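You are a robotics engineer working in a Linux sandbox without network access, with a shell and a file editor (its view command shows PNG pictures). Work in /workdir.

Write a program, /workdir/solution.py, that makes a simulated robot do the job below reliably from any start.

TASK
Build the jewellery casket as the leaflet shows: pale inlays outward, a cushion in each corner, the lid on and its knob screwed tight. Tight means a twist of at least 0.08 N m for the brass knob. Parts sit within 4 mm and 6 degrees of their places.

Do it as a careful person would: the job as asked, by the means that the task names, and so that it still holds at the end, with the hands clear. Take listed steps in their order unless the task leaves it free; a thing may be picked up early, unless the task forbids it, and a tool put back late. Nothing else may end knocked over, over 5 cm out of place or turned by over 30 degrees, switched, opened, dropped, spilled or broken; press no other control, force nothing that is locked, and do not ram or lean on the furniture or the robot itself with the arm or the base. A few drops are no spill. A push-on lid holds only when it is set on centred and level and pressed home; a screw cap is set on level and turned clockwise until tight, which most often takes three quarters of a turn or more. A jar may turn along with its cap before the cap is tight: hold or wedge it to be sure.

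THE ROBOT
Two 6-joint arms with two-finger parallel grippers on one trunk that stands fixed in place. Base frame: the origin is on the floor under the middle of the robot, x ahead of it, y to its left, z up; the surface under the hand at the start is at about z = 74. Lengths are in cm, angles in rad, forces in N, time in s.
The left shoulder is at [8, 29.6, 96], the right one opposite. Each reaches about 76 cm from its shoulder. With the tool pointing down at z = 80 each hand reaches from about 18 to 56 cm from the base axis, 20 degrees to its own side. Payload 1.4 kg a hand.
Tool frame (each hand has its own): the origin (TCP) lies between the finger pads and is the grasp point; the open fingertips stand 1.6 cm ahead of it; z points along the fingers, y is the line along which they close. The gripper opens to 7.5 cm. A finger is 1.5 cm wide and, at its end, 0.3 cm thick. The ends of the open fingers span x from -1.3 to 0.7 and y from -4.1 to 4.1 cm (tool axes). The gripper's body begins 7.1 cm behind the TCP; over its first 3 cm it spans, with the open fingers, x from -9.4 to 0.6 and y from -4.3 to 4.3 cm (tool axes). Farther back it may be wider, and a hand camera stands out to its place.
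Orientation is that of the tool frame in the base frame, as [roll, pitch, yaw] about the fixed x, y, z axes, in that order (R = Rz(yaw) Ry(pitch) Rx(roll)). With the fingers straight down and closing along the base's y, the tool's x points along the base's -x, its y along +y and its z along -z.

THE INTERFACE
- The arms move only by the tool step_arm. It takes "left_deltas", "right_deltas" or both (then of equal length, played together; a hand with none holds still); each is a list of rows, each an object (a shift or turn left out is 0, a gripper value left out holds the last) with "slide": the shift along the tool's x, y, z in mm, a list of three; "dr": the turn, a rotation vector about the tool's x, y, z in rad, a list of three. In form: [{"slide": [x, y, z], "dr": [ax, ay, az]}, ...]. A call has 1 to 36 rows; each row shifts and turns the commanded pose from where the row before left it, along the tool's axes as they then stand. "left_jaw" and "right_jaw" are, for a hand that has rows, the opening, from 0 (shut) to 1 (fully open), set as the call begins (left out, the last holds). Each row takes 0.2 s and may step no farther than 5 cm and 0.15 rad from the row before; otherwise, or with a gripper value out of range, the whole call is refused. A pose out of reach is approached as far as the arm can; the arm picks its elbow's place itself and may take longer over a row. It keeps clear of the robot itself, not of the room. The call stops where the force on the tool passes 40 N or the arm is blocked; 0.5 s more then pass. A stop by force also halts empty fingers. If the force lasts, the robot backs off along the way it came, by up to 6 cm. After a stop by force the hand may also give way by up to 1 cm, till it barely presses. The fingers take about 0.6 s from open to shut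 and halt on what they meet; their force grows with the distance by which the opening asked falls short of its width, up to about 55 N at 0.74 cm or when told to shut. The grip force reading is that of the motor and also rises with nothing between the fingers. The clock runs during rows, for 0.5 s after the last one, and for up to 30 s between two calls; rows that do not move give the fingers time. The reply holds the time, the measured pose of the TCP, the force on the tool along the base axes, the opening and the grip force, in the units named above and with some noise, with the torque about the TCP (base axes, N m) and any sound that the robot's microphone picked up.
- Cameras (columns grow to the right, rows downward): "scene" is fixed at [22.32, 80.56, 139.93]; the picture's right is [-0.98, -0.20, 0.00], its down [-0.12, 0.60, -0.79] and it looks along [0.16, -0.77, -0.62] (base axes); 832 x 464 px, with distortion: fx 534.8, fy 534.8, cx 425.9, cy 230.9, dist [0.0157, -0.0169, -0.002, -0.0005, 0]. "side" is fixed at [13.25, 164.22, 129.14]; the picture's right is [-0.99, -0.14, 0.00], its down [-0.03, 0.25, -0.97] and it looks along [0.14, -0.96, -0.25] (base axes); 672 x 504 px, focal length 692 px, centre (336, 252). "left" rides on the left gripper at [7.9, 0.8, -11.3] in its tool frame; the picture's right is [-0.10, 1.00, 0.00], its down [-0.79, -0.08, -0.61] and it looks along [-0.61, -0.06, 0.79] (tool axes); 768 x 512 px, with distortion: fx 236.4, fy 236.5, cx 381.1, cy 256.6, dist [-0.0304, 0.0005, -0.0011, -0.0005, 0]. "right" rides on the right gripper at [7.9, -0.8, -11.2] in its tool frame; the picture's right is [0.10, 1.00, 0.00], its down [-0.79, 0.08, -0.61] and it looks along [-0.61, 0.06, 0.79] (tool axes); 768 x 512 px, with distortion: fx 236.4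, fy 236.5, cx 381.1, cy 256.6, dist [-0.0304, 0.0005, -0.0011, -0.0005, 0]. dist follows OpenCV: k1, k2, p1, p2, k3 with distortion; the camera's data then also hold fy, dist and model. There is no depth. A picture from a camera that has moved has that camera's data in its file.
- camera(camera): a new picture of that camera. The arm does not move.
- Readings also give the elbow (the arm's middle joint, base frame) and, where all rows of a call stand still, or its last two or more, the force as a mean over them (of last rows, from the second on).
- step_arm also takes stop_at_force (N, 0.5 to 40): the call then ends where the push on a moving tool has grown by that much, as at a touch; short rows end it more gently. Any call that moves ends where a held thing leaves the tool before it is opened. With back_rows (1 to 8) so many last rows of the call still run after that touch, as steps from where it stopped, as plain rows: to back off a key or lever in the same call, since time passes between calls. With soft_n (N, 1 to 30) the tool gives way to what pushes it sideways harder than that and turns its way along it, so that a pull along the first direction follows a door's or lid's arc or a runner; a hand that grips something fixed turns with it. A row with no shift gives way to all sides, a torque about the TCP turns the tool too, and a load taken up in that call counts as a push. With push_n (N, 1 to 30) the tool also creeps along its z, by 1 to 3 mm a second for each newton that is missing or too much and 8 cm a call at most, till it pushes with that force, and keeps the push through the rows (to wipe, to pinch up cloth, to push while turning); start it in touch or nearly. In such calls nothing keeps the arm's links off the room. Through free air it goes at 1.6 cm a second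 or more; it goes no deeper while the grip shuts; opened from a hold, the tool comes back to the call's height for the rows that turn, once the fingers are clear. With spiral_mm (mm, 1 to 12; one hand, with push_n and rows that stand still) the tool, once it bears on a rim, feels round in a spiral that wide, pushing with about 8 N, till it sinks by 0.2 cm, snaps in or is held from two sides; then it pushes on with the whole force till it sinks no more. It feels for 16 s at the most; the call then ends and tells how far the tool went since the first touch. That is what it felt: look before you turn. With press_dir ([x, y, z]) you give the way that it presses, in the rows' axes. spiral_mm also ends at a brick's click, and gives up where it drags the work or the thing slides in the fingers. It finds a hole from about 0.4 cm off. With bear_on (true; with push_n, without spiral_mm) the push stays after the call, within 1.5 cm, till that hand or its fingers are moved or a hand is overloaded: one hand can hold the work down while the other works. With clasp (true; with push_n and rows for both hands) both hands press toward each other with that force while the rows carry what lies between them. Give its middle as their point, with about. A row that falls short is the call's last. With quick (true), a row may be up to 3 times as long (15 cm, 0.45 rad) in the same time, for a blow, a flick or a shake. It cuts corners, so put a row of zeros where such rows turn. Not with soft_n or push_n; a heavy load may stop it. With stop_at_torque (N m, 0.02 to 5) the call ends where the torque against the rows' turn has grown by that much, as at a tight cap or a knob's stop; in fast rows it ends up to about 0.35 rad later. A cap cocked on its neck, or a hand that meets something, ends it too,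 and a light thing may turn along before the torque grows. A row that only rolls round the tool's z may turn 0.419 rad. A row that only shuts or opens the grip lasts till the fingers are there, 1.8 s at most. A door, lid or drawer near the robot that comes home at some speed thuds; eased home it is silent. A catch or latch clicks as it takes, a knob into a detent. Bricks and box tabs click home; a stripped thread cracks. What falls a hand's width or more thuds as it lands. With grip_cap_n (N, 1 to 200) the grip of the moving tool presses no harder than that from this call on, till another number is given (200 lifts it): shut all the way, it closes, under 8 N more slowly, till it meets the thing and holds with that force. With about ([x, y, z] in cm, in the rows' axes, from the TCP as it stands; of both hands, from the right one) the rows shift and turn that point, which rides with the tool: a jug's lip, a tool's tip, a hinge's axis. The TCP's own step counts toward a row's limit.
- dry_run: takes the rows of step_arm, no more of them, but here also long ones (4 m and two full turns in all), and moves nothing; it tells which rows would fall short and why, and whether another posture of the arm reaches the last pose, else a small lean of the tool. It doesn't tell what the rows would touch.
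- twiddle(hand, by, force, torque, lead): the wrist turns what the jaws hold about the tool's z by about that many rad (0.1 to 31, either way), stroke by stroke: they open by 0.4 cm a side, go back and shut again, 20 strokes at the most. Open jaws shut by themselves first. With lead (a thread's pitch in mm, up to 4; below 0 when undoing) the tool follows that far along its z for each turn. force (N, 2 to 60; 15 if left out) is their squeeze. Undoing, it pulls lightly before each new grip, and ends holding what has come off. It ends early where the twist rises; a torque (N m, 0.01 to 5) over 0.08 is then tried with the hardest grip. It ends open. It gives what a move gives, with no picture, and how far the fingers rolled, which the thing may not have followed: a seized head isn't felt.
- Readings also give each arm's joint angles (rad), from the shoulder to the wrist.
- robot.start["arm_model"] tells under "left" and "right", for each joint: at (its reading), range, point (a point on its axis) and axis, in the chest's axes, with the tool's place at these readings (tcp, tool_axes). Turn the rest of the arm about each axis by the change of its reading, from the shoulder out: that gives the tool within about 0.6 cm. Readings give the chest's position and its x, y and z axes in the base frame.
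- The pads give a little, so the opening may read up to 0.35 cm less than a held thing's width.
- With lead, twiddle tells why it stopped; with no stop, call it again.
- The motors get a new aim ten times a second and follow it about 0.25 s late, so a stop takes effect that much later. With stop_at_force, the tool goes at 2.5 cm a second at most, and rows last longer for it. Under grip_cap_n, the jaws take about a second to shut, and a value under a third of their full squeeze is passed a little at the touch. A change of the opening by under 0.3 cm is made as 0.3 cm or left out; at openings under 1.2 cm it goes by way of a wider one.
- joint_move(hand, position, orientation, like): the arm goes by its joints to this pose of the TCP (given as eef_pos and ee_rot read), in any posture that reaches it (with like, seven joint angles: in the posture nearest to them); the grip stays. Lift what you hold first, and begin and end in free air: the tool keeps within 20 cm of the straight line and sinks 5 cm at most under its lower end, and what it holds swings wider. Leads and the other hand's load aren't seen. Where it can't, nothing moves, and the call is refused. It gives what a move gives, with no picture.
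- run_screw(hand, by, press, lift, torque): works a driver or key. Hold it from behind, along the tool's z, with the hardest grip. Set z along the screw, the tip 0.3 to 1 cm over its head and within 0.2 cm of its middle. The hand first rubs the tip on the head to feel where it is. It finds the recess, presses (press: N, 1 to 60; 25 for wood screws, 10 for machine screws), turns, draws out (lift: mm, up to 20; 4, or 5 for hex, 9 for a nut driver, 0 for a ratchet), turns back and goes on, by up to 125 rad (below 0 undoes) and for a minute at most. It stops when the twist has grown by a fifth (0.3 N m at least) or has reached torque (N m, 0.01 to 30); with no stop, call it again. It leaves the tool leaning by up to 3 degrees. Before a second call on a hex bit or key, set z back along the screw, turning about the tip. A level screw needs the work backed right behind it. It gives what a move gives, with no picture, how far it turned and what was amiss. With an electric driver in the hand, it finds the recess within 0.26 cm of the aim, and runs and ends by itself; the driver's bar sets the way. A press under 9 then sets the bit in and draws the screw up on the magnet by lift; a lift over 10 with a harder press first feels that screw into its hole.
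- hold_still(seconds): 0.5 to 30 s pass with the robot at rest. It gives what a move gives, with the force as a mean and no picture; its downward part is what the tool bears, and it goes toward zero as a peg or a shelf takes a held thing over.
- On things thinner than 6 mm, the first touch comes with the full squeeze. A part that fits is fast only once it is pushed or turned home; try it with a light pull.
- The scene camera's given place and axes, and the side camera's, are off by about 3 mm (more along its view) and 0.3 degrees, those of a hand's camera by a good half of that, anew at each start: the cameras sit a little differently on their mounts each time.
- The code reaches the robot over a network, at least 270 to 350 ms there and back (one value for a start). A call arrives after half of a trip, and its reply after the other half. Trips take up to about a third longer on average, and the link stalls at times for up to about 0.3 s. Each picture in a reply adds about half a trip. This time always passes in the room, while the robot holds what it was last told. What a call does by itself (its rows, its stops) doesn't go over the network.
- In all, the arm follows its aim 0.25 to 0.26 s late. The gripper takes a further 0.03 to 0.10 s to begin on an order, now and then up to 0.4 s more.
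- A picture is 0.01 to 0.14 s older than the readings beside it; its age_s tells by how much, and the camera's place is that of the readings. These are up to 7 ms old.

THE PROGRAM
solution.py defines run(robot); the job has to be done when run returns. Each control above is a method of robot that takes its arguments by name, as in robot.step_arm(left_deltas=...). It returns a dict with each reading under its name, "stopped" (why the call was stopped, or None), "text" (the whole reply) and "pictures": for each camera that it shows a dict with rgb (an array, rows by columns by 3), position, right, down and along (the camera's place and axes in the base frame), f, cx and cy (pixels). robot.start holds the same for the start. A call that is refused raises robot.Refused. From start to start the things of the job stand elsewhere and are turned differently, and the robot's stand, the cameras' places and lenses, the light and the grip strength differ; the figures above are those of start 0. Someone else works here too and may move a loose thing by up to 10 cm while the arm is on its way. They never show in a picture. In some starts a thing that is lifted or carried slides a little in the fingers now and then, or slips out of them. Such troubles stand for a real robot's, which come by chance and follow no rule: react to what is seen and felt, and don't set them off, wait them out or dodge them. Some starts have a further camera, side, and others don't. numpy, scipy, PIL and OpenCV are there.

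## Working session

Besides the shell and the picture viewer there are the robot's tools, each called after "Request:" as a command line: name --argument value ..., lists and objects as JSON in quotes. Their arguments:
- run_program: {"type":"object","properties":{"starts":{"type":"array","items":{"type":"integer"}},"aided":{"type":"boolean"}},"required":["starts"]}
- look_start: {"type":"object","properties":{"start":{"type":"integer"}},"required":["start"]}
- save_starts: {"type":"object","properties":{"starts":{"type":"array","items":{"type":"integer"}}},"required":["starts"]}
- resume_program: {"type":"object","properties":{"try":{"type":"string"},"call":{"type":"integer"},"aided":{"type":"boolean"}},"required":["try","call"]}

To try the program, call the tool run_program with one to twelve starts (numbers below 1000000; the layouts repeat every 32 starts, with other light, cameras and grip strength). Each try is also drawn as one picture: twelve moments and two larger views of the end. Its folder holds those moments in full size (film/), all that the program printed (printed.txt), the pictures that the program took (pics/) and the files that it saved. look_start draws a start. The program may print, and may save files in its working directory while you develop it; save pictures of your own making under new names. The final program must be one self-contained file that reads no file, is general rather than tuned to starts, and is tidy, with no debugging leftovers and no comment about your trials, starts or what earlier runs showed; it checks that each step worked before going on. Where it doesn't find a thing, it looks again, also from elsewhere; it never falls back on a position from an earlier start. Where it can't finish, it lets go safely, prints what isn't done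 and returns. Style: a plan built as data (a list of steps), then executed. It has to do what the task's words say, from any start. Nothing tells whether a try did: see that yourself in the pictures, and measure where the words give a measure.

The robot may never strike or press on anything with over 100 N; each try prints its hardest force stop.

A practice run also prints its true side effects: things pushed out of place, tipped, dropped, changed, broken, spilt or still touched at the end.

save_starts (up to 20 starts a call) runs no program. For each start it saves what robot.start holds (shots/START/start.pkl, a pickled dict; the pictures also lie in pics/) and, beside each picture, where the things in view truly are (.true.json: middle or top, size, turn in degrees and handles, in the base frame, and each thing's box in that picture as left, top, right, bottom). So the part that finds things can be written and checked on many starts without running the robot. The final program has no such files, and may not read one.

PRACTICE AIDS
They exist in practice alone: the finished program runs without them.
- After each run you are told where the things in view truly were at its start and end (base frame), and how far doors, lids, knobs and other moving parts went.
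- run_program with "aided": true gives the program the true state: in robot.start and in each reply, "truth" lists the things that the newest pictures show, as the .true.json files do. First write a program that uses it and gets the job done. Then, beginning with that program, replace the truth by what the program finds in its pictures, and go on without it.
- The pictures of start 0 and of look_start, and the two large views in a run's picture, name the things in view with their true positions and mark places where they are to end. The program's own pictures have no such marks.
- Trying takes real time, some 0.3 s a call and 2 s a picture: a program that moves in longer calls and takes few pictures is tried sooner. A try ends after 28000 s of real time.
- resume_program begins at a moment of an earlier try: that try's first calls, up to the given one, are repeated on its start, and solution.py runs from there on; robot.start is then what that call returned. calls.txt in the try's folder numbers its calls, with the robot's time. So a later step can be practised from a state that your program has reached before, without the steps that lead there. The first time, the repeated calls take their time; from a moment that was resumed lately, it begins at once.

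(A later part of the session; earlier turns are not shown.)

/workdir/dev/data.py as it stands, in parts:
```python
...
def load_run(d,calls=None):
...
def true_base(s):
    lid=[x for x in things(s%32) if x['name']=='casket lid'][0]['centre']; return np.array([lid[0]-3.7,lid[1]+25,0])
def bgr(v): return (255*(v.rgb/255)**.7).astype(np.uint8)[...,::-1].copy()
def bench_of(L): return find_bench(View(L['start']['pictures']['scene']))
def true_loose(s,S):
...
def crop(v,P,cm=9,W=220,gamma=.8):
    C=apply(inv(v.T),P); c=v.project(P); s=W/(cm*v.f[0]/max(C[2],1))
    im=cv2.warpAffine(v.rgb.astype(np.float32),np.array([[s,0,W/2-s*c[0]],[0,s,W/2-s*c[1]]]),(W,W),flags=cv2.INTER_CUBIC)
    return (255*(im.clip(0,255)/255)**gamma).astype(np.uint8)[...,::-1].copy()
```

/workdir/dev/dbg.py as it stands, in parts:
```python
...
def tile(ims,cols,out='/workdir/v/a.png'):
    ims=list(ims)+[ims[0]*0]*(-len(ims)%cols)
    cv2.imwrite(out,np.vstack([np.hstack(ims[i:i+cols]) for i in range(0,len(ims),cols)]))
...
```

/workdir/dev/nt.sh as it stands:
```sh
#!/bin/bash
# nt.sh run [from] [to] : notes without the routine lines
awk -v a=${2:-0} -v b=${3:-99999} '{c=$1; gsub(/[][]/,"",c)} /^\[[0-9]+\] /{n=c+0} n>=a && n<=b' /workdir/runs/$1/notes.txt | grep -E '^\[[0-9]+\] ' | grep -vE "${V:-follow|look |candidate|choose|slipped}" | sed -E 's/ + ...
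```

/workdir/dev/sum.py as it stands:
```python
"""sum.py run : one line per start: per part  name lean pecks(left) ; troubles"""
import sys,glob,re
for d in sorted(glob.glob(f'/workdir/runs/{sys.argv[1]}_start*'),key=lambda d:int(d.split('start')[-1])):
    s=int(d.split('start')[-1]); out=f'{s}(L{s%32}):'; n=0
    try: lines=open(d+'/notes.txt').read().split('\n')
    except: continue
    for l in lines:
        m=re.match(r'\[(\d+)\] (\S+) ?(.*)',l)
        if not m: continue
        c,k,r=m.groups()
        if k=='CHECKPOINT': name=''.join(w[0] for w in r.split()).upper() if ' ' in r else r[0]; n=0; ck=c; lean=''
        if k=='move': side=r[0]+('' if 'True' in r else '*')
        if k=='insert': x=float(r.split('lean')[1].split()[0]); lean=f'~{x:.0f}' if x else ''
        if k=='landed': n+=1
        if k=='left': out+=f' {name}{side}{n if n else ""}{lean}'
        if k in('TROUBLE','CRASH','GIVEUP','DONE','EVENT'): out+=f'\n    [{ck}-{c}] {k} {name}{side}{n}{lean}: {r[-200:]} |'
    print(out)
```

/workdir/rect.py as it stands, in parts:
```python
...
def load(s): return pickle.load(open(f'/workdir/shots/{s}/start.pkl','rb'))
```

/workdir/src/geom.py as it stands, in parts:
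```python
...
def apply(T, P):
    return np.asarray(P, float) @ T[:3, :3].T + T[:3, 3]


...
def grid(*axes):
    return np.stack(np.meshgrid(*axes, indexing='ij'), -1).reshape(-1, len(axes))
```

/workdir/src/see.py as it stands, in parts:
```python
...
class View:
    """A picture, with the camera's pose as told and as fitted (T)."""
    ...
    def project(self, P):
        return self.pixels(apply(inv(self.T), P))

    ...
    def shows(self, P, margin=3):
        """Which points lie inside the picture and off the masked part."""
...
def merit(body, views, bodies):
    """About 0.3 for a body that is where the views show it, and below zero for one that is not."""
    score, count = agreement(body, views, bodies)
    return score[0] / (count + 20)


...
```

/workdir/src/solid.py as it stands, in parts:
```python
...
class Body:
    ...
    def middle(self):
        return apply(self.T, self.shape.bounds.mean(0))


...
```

View /workdir/runs/030_start132/film.png

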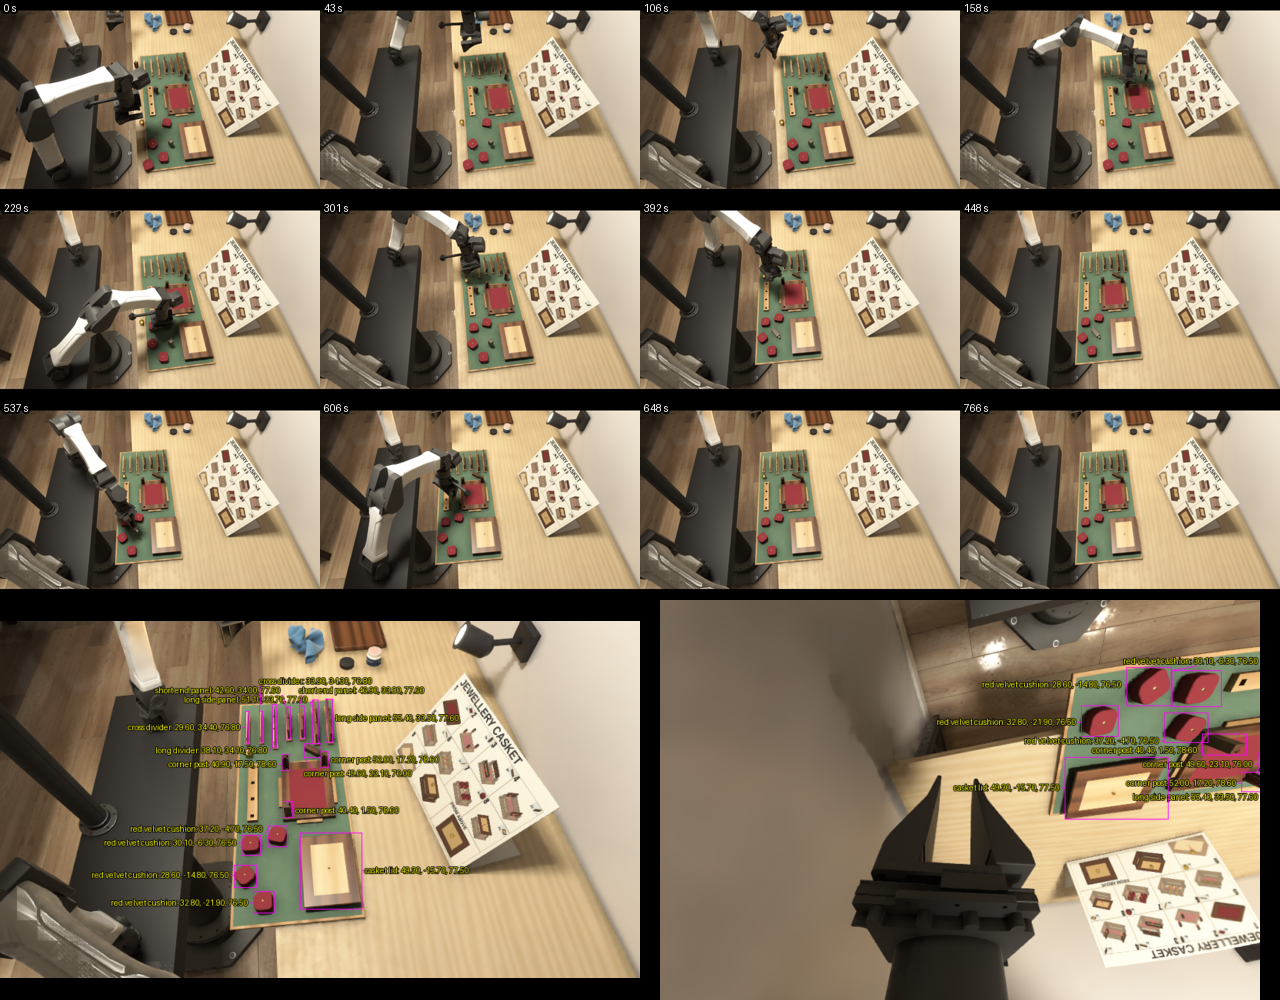

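```bash
cd /workdir/dev; python sum.py 030 | cut -c1-200 | uniq -f3 | grep -v "no post is found" ; for s in 139 153; do V=zzz ./nt.sh 030_start$s | grep -E "haul|tracked" | head -32 | cut -c1-150; done
```

```text
132(L4): pl5 cr* kl*
    [202-218] EVENT pl0: slid 7.625 25 3.846 [ 0.32 -0.9  -1.77 -0.08  0.02  0.08] | pl1
    [237-242] TROUBLE pl0: the post is not where it was seen |
    [281-312] TROUBLE pl*0: the post has not gone all the way down |
    [313-320] TROUBLE pr0: the post lies otherwise than it seemed |
    [321-337] EVENT pr0: slid 12.597 39 4.827 [-0.6   0.98 -2.55  0.01 -0.03  0.07] |
    [321-341] EVENT pr0: slid 6.874 41 7.766 [-0.12  0.05 -4.25 -0.02 -0.08  0.  ] | pr1
138(L10): pl2 cr* cr* kr*
    [226-242] EVENT pl0: slid 8.25 35 4.454 [ 0.48 -0.47 -0.84  0.01  0.06  0.03] | pl5
    [301-308] TROUBLE pr0: the post is not where it was seen | pl1
139(L11): cr* cr*
    [175-182] TROUBLE pr0: the post is not where it was seen |
    [199-206] TROUBLE pl0: the post lies otherwise than it seemed |
    [207-211] TROUBLE pl0: the post is not where it was seen |
141(L13): pl1 pr1 cr* cr* pr1 pr1
    [297-332] DONE mr0:  |
142(L14): pl2 pl1 cr* cl*
    [227-232] TROUBLE pl0: the post is not where it was seen |
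    [269-274] TROUBLE pl*0: the post lies otherwise than it seemed | pl* pr* pl*
    [383-393] TROUBLE pr*0: the post lies otherwise than it seemed | pr* pr1 pl3
    [521-546] DONE ml0:  |
153(L25): pl1 cr* cr*
    [187-211] EVENT pl0: slid 1.651 38 3.928 [-0.07 -1.17 -1.18 -0.16  0.05  0.02] | pl6
    [258-265] TROUBLE pr0: the post lies otherwise than it seemed |
    [266-273] TROUBLE pl0: the post is not where it was seen |
    [348-352] TROUBLE pl0: the post lies otherwise than it seemed |
    [353-357] TROUBLE pl*0: the post lies otherwise than it seemed | pl1 pl2
    [442-473] DONE ml0:  |
[116] haul 0.397 left [-15.5 6. 77.05] [-0. 1. 0.] [-9.18 4.03 0.]
[128] hauled [-1.27 0.83 0.66 -1.79 -2.06 0.16] [-1.62 0.68 0.] [13.1 -6.1 -3.1] 2.8
[129] hauled [-2.29 1.38 0.64 -1.85 -2.15 0.18] [-3.27 1.39 0.] [12.6 -6. -3.8] 2.8
[130] hauled [-2.76 1.3 0.46 -1.83 -2.08 0.28] [-5. 2.17 0.] [14.6 -7.6 -3.1] 2.8
[131] hauled [-3.46 1.77 0.07 -2.01 -2.28 0.33] [-6.7 2.9 0.] [16. -6.8 -4.3] 2.82
[132] hauled [-4.16 2.28 0.1 -2.05 -2.33 0.32] [-8.39 3.61 0.] [17.5 -7.6 -3.] 2.82
[133] hauled [-5.4 2.65 -0.36 -1.83 -2.11 0.29] [-10.02 4.34 0.] [19.6 -7.4 -2.7] 2.82
[134] hauled [-26.09 7. 0.77 -0.6 0.84 2.32] [-9.12 4.55 0.] [12.3 -7.2 -1.9] 2.78
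[135] hauled [-42.4 17.77 0.41 0.59 0.62 0.53] [-8.74 4.04 0.] [10.8 -4.3 -1.1] 2.8
[136] hauled [-50.86 24.72 -1.12 0.11 -0.92 -0.75] [-9.41 3.94 0.] [17.8 -7.4 -2.7] 2.8
[137] hauled [-66.04 28.6 -0.21 -0.44 -0.11 0.19] [-9.26 4.13 0.] [12.5 -7. -2.4] 2.78
[138] hauled [-83.38 30.42 0.17 -1.04 0.13 2.02] [-8.78 4.71 0.] [11.4 -6.5 -1.3] 2.8
[139] hauled [-85.17 32.29 -0.91 -2.26 -0.87 1.67] [-9.64 5.75 0.] [14.1 -12.3 -2.5] 2.8
[140] hauled [-88.19 34.91 -0.86 -1.93 -0.4 1.61] [-10.1 6.46 0.] [12.1 -9.5 -3.4] 2.8
[141] hauled [-96.06 41.57 -0.44 -0.26 1.19 1.25] [-9.55 6.3 0.] [11.4 -11.5 -3.] 2.78
[148] tracked 0.833 619 [5.51 -3.82 0. 0. 0. 0.89] S [46.12 3.74] 0.986
[150] haul 0.394 left [-15.5 6. 77.05] [-0. 1. 0.] [-14.81 5.93 0.]
[162] hauled [-1.87 0.91 0.16 -1.43 -2.4 -0.04] [-1.57 0.61 0.] [14.5 -5.1 -4.] 2.81
[163] hauled [-3.06 1.13 -0.41 -1.42 -2.37 0.02] [-3.22 1.3 0.] [15.7 -5.2 -2.7] 2.81
[164] hauled [-3.61 1.31 -0.5 -1.59 -2.56 0.12] [-4.96 2. 0.] [16.7 -5.8 -0.5] 2.83
[165] hauled [-4.17 1.69 -0.61 -1.58 -2.58 0.11] [-6.7 2.68 0.] [18.3 -7.2 -0.1] 2.83
[166] hauled [-4.74 2.02 -0.32 -1.55 -2.54 0.11] [-8.44 3.36 0.] [20. -6.6 -0.4] 2.83
[167] hauled [-9.24 2.68 -0.6 -1.42 -2.11 0.45] [-9.66 4. 0.] [15.5 -5.7 0.2] 2.83
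[168] hauled [-17.6 5.08 -1.32 -0.93 -0.96 1.04] [-10.38 4.42 0.] [20. -8. -0.6] 2.81
[169] hauled [-37.91 9.55 -0.02 -0.09 0.58 2.18] [-9.54 4.59 0.] [12.6 -7.3 -0.3] 2.78
[170] hauled [-56.58 21.69 -1.28 1.56 0.89 -0.06] [-8.89 3.81 0.] [18. -5.8 1.1] 2.78
[171] hauled [-75.48 25.13 -0.95 -0.97 0.72 1.77] [-8.24 4.1 0.] [15.6 -7.1 -0.2] 2.78
[172] hauled [-85.6 28.93 -0.72 -1. -0.79 1.3] [-8.69 4.44 0.] [13. -4.8 -0.4] 2.81
[173] hauled [-92.15 31.77 -1.38 -1.06 -1.04 0.98] [-9.59 4.92 0.] [17.8 -8.3 -0.7] 2.81
[174] hauled [-111.82 38.23 -0.81 -0.05 0.79 1.23] [-8.79 4.94 0.] [11.3 -6. 0.3] 2.78
[175] hauled [-127.9 45.85 -1.12 -0.1 0.57 0.51] [-8.38 4.93 0.] [9.1 -5.7 0.9] 2.78
[176] hauled [-143.24 53.71 -0.98 -0.29 0.32 -0.1] [-8.01 4.98 0.] [9.4 -4.9 0.4] 2.81
[177] hauled [-144.66 55.35 -1.07 -0.84 -0.4 -0.46] [-8.46 5.49 0.] [14.9 -11.2 -0.9] 2.81
[178] hauled [-144.85 55.45 -1.06 -0.88 -0.46 -0.55] [-8.89 5.98 0.] [14.3 -9.3 -0.2] 2.81
[179] hauled [-144.85 55.4 -1.03 -0.88 -0.45 -0.58] [-9.32 6.48 0.] [16. -9.9 -0.4] 2.81
[180] hauled [-146.5 56.66 -1.17 -0.78 -0.31 -0.57] [-9.53 6.82 0.] [15. -9.8 -0.9] 2.81
[187] tracked 0.876 486 [5.32 -6.54 0. 0. 0. -0.77] S [46.69 9.99] -0.64
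[442] haul 0.386 left [-15.5 6. 77.05] [0.01 1. 0.] [12.61 -5.05 0.]
[452] hauled [0.66 -0.2 -0.03 1.47 2.04 -0.13] [1.72 -0.7 0.] [-13.1 3. 3.1] 2.81
[453] hauled [1.43 -0.74 0.17 1.39 1.97 -0.16] [3.43 -1.36 0.] [-15.3 4.4 2.] 2.81
[454] hauled [2.14 -0.97 0.07 1.49 2. -0.17] [5.15 -2.05 0.] [-18. 4.5 2.5] 2.81
[455] hauled [2.63 -1.4 0.1 1.45 2.01 -0.18] [6.9 -2.72 0.] [-19.3 5.3 2.5] 2.81
[456] hauled [3. -1.7 0.04 1.29 1.84 -0.16] [8.66 -3.4 0.] [-22.3 5.8 1.8] 2.81
[457] hauled [3.76 -1.99 0.39 1.38 1.92 -0.13] [10.38 -4.08 0.] [-22.8 8.1 3.3] 2.81
[458] hauled [4.06 -2.12 0.39 1.33 1.87 -0.12] [12.15 -4.78 0.] [-23. 8.1 2.6] 2.81
[459] hauled [4.75 -2.52 0.31 1.23 1.7 -0.12] [13.87 -5.45 0.] [-24.7 9.2 4.1] 2.81
[460] hauled [31.77 -12.57 1.04 -1.36 -2.29 -0.62] [12.17 -4.86 0.] [-15. 8.9 -1.2] 2.81
[461] hauled [48.71 -16.87 0.72 -0.38 -0.8 -1.33] [11.78 -5.03 0.] [-22. 11.6 1.6] 2.78
```

```bash
cd /workdir/dev; cat > /tmp/k.py <<'EOF'
from data import *
import kit, job
def load_ck(f):
    class U(pickle.Unpickler):
        def persistent_load(s,n): return None if n in('robot','view') else getattr(kit,n)
    return U(open(f,'rb')).load()
ims=[]
for s in (132,138,139,141,142,153):
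    d=f'030_start{s}'; f=sorted(glob.glob(f'../runs/{d}/ck*.pkl'))[-1]; W=load_ck(f)['world']; c=int(f[-8:-4])
    L=load_run(d,lambda k:c-45<k<=c); k=[b for b in W.bodies if b.name=='knob'][0]
    V=[v for v in L['views'] if v.shows(k.middle()[None]).all()]; V.sort(key=lambda v:np.linalg.norm(v.T[:3,3]-k.middle())/v.f[0])
    ims.append(crop(V[0],k.middle(),10,200,.6)); print(s,apply(inv(W.S),k.middle()),merit(k,V[:2],W.bodies))
tile(ims,6)
EOF
PYTHONPATH=. python /tmp/k.py; cat >> data.py <<'EOF'
def load_ck(f):
    import kit, job
    class U(pickle.Unpickler):
        def persistent_load(s,n): return None if n in('robot','view') else getattr(kit,n)
    return U(open(f,'rb')).load()
EOF
cat > /tmp/k2.py <<'EOF'
from data import *
ims=[]
for s in [1,3,4,5,8,10,11,12,13,14,15,16,17,18,19,20,21,23,25,28,29,30,31,2]:
    st=pickle.load(open(f'../shots/{s}/start.pkl','rb')); v=View(st['pictures']['scene']); b=true_base(s)
    xs,ys=np.arange(16,-28,-.3),np.arange(70,28,-.3); P=grid(xs,ys,(74.5,))+b
    uv=v.project(P).reshape(len(xs),len(ys),2); im=cv2.remap(bgr(v),uv[...,0].astype('f'),uv[...,1].astype('f'),1)
    for y in (47,57): cv2.line(im,(int((70-y)/.3),0),(int((70-y)/.3),6),(255,255,0),1)
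    cv2.putText(im,f'{s} y{b[1]:.0f}',(2,140),0,.45,(255,255,255)); ims.append(im)
a=cv2.imread('../v/a.png'); tile(ims,8); b=cv2.imread('../v/a.png'); w=max(a.shape[1],b.shape[1])
cv2.imwrite('../v/a.png',np.vstack([np.pad(x,((0,0),(0,w-x.shape[1]),(0,0))) for x in(a,b)]))
EOF
PYTHONPATH=. python /tmp/k2.py
```

```text
Traceback (most recent call last):
  File "/tmp/k.py", line 1, in <module>
    from data import *
  File "/workdir/dev/data.py", line 1, in <module>
    from dbg import *
  File "/workdir/dev/dbg.py", line 2, in <module>
    from see import *
  File "/workdir/src/see.py", line 2, in <module>
    import cv2
ModuleNotFoundError: No module named 'cv2'
Traceback (most recent call last):
  File "/tmp/k2.py", line 1, in <module>
    from data import *
  File "/workdir/dev/data.py", line 1, in <module>
    from dbg import *
  File "/workdir/dev/dbg.py", line 2, in <module>
    from see import *
  File "/workdir/src/see.py", line 2, in <module>
    import cv2
ModuleNotFoundError: No module named 'cv2'
```

View /workdir/v/a.png

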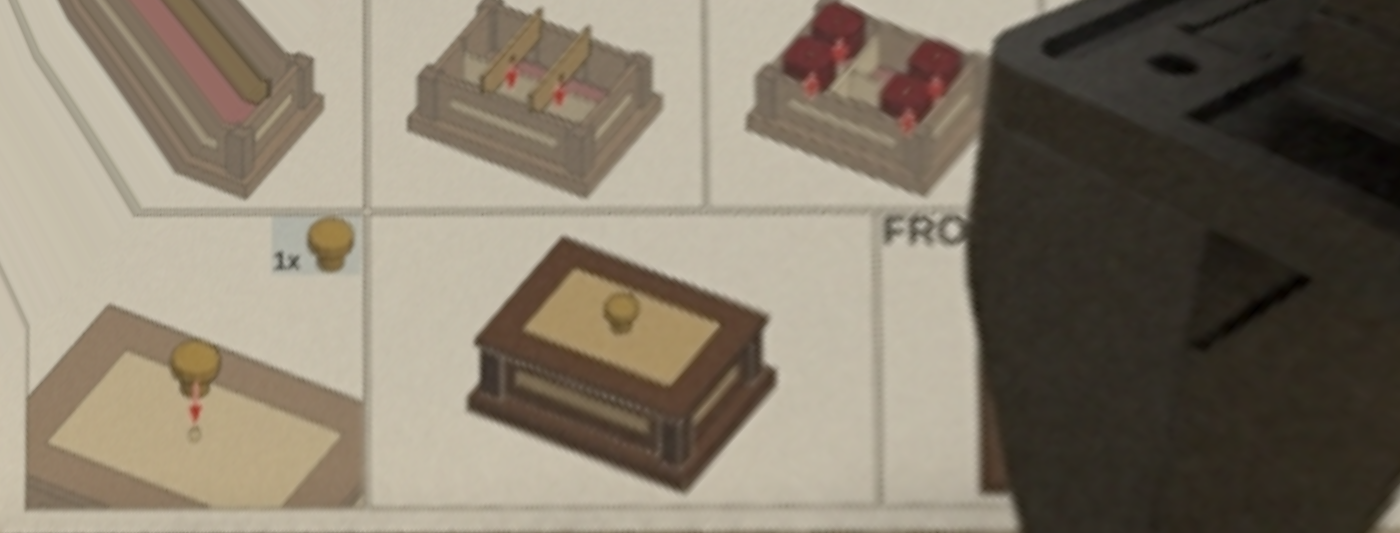

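```bash
cd /workdir/dev; export PYTHONPATH=$PYTHONPATH:.; python /tmp/k.py; python /tmp/k2.py
```

```text
132 [-17.07  14.43  76.35] 0.4591169598457823
138 [-16.03 -14.2   76.35] 0.47398858177035624
139 [-9.2  13.2  76.35] 0.22574322603093194
141 [-11.   -14.92  76.32] 0.43497496549606196
142 [11.2   -6.901 76.35 ] 0.4098108887669439
153 [ -9.12  -14.099  76.32 ] 0.4127020118088399
```

View /workdir/v/a.png

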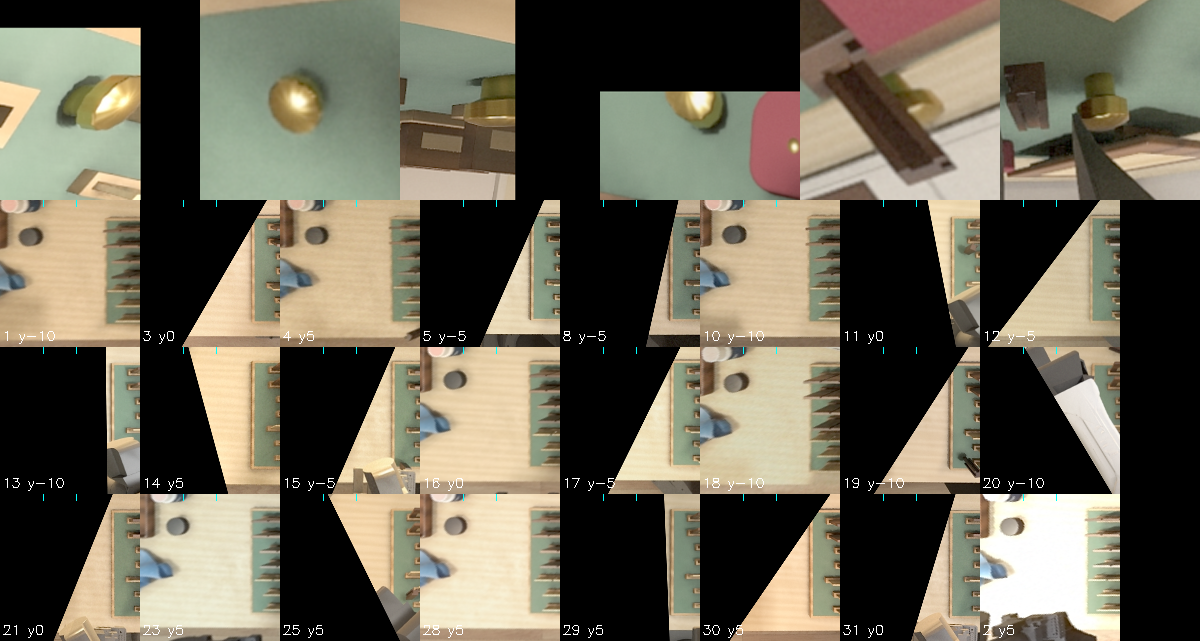

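```bash
cd /workdir; wc -l src/*.py; cat src/job.py
```

```text
   194 src/arm.py
    42 src/devtools.py
   237 src/find.py
   102 src/geom.py
   249 src/hand.py
   178 src/job.py
    76 src/kit.py
   259 src/plan.py
    88 src/room.py
   283 src/see.py
   113 src/solid.py
   441 src/work.py
  2262 total
from work import *

# ---------------------------------------------------------------- the job

# The leaflet's steps in their order: what is done, to which part, and to how many of it.
PLAN = [('clear', 'mat', 1), ('draw', 'mat', 1), ('fit', 'post', 4), ('fit', 'long panel', 2), ('fit', 'short panel', 2), ('fit', 'long divider', 1),
        ('fit', 'cross divider', 2), ('fit', 'cushion', 4), ('fit', 'lid', 1), ('fit', 'knob', 1),
        ('tighten', 'knob', 1), ('fit', 'lid with knob', 1), ('push_back', 'mat', 1)]
# Where each hand looks over its side of the bench from: x, y from the base, z, yaw and pitch.
LOOKOUTS = ((-14, 22, 98, 0, 0), (-9, 24, 93, -75, 0), (-14, 4, 94, 15, 10), (-6, 2, 92, -60, 5))
# How much trouble one step may take before the job is given up.
PATIENCE = 8


class Job:
    def __init__(self, robot):
        self.robot, self.world, self.hands, self.busy = robot, None, [], []

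    def begin(self):
        """Finds the bench and everything on it."""
        S = find_bench(View(self.robot.start['pictures']['scene']))
        self.world = World(S)
        self.hands = [Hand(self.robot, side, self.world) for side in ('left', 'right')]
        self.busy = list(self.hands)
        views = self.survey()
        self.world.bodies.append(find_leaflet(S, views, self.world.bodies))
        self.search(views)

    def use(self, hand):
        """Gets every other hand out of the way."""
        for other in self.busy:
            if other is not hand:
                other.travel(frame((27, other.sense * 47, 100), downward(other.sense * 0.3)), 88)
        self.busy = [hand] if hand else []

    def survey(self):
        """Pictures of the whole bench, from the fixed camera and from both hands."""
        world = self.world
        self.use(None)
        views = [self.hands[0].overview()]
        for hand in self.hands[::-1]:
            self.use(hand)
            for x, y, z, yaw, pitch in LOOKOUTS:
                place = (np.clip(world.S[0, 3] + x, 30, 44), world.S[1, 3] + hand.sense * y, z)
                hand.travel(hand.raised(frame(place, downward(hand.sense * yaw * DEG, pitch * DEG))), 88)
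                views.append(hand.look())
        return [view for view in views if view.sure]

    def search(self, views):
        """Looks in the views for the strewn parts whose places are not known."""
        world = self.world
        for name, count in STREWN.items():
            missing = count - sum(b.name == name for b in world.bodies)
            if missing:
                world.bodies += find_loose(world.S, views, world.bodies, name, KINDS[name].shape, missing)

    def fit(self, name, count):
        """Brings one part of that name into its seat, or nearer to it; true once so many are seated."""
        if len(self.world.fitted(name)) >= count:
            return True
        checkpoint(self, name)  # dev
        self.make(choose(self.hands, self.world.loose(name)), name)

    def make(self, move, name):
        """Carries a move out; if there is none, the bench is searched anew."""
        if not move:
            self.search(self.survey())
            raise Trouble(f'no {name} is found that a hand can bring to its place')
        note('move', move.hand.side, move.body.middle(), move.target[:3, 3], move.final, 'tool', Rotation.from_matrix((move.target @ move.pinch)[:3, :3] @ DOWN).as_euler('xyz') / DEG)  # dev
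        self.use(move.hand)
        try:
            pick(move.hand, move.body, move.pinch)
            place(move)
        except Unreachable:
            move.body.barred.append((move.hand, move.grasp))
            raise

    def clear(self, *_):
        """Takes one part out of the way that the mat will be drawn; true once that way is clear."""
        bodies = in_the_way(self.world)
        if not bodies or not working_shift(self.world).any():
            return True
        posts = [b for b in bodies if b.name == 'post']
        checkpoint(self, (posts + bodies)[0].name)  # dev
        self.make(choose(self.hands, posts, False) or shelve(self.hands, (posts + bodies)[0]), bodies[0].name)

    def slide(self, shift):
        """Slides the mat, and forgets the places of things that lay against it."""
        world = self.world
        checkpoint(self, 'mat')  # dev
        hand, T = best_haul(self.hands, shift)
        self.use(hand)
        before, leaning = world.S, [b for b in world.parts() if not world.rides(b) and b.T[2, 2] < 0.99]
        try:
            haul(hand, T, shift)
        finally:
            self.use(None)
            track_bench(hand, (T + world.S - before)[:3, 3])
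        world.bodies = [b for b in world.bodies if b not in leaning]
        if leaning:
            self.search(self.survey())

    def draw(self, *_):
        """Draws the mat within easy reach of both hands; true once it is there."""
        shift = working_shift(self.world)
        return not shift.any() or self.slide(shift)

    def push_back(self, *_):
        """Pushes the mat back, all but a little way that keeps it off the leaflet; true once it is there."""
        way = apply(self.world.table.T, MAT_MIDDLE) - apply(self.world.S, MAT_MIDDLE)
        return np.linalg.norm(way) < 3 or self.slide(way - 1.5 * X)

    def tighten(self, name, count):
        """Screws the knob tight, from when on it is one part with the lid."""
        if not self.fit(name, count):
            return False
        checkpoint(self, 'tighten')  # dev
        (lid,), (knob,) = self.world.fitted('lid'), self.world.fitted(name)
        hand, *stroke = best_stroke(self.hands, knob)
        self.use(hand)
        try:
            screw(hand, knob, *stroke)
        finally:
            hand.set_jaw(3.8)
        hand.rise()
        self.world.bodies.remove(knob)
        lid.name = 'lid with knob'
        check_lid(hand, lid)
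        return True

    def recover(self):
        """Gets the hands clear after a trouble, and empty."""
        for hand in self.busy:
            hand.rise()
            if hand.held:
                put_down(hand)

    def carry_out(self, action, name, count):
        """Works at a step of the plan till it is done, starting afresh after each trouble."""
        patience, troubled = PATIENCE, False
        while True:
            try:
                if troubled:
                    self.recover()
                patience, troubled = patience - 0.2, False
                if getattr(self, action)(name, count):
                    return
            except Trouble as trouble:
                note('TROUBLE', trouble)  # dev
                patience, troubled = patience - trouble.weight, True
                if patience < 0:
                    raise

    def withdraw(self):
        """Sets down whatever is still held, and takes the hands away from the work."""
        for action in self.recover, self.recover, lambda: self.use(None):
            with suppress(Trouble, self.robot.Refused):
                action()


def run(robot):
    robot = Spy(robot)  # dev
    job, steps = Job(robot), list(PLAN)
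    try:
        if restore(job, robot): Job.begin = lambda self: None  # dev
        job.begin()
        while steps:
            job.carry_out(*steps[0])
            steps.pop(0)
        note('DONE')  # dev
    except (Trouble, robot.Refused) as trouble:
        note('GIVEUP', trouble)  # dev
        print(f'Stopped, since {trouble}. Not done:', ', '.join(f'{action} {name}' for action, name, _ in steps))
    except Exception:  # dev
        import traceback; note('CRASH', traceback.format_exc().replace('\n', ' | ')[-700:])  # dev
    finally:
        job.withdraw()
        robot.save()  # dev
```

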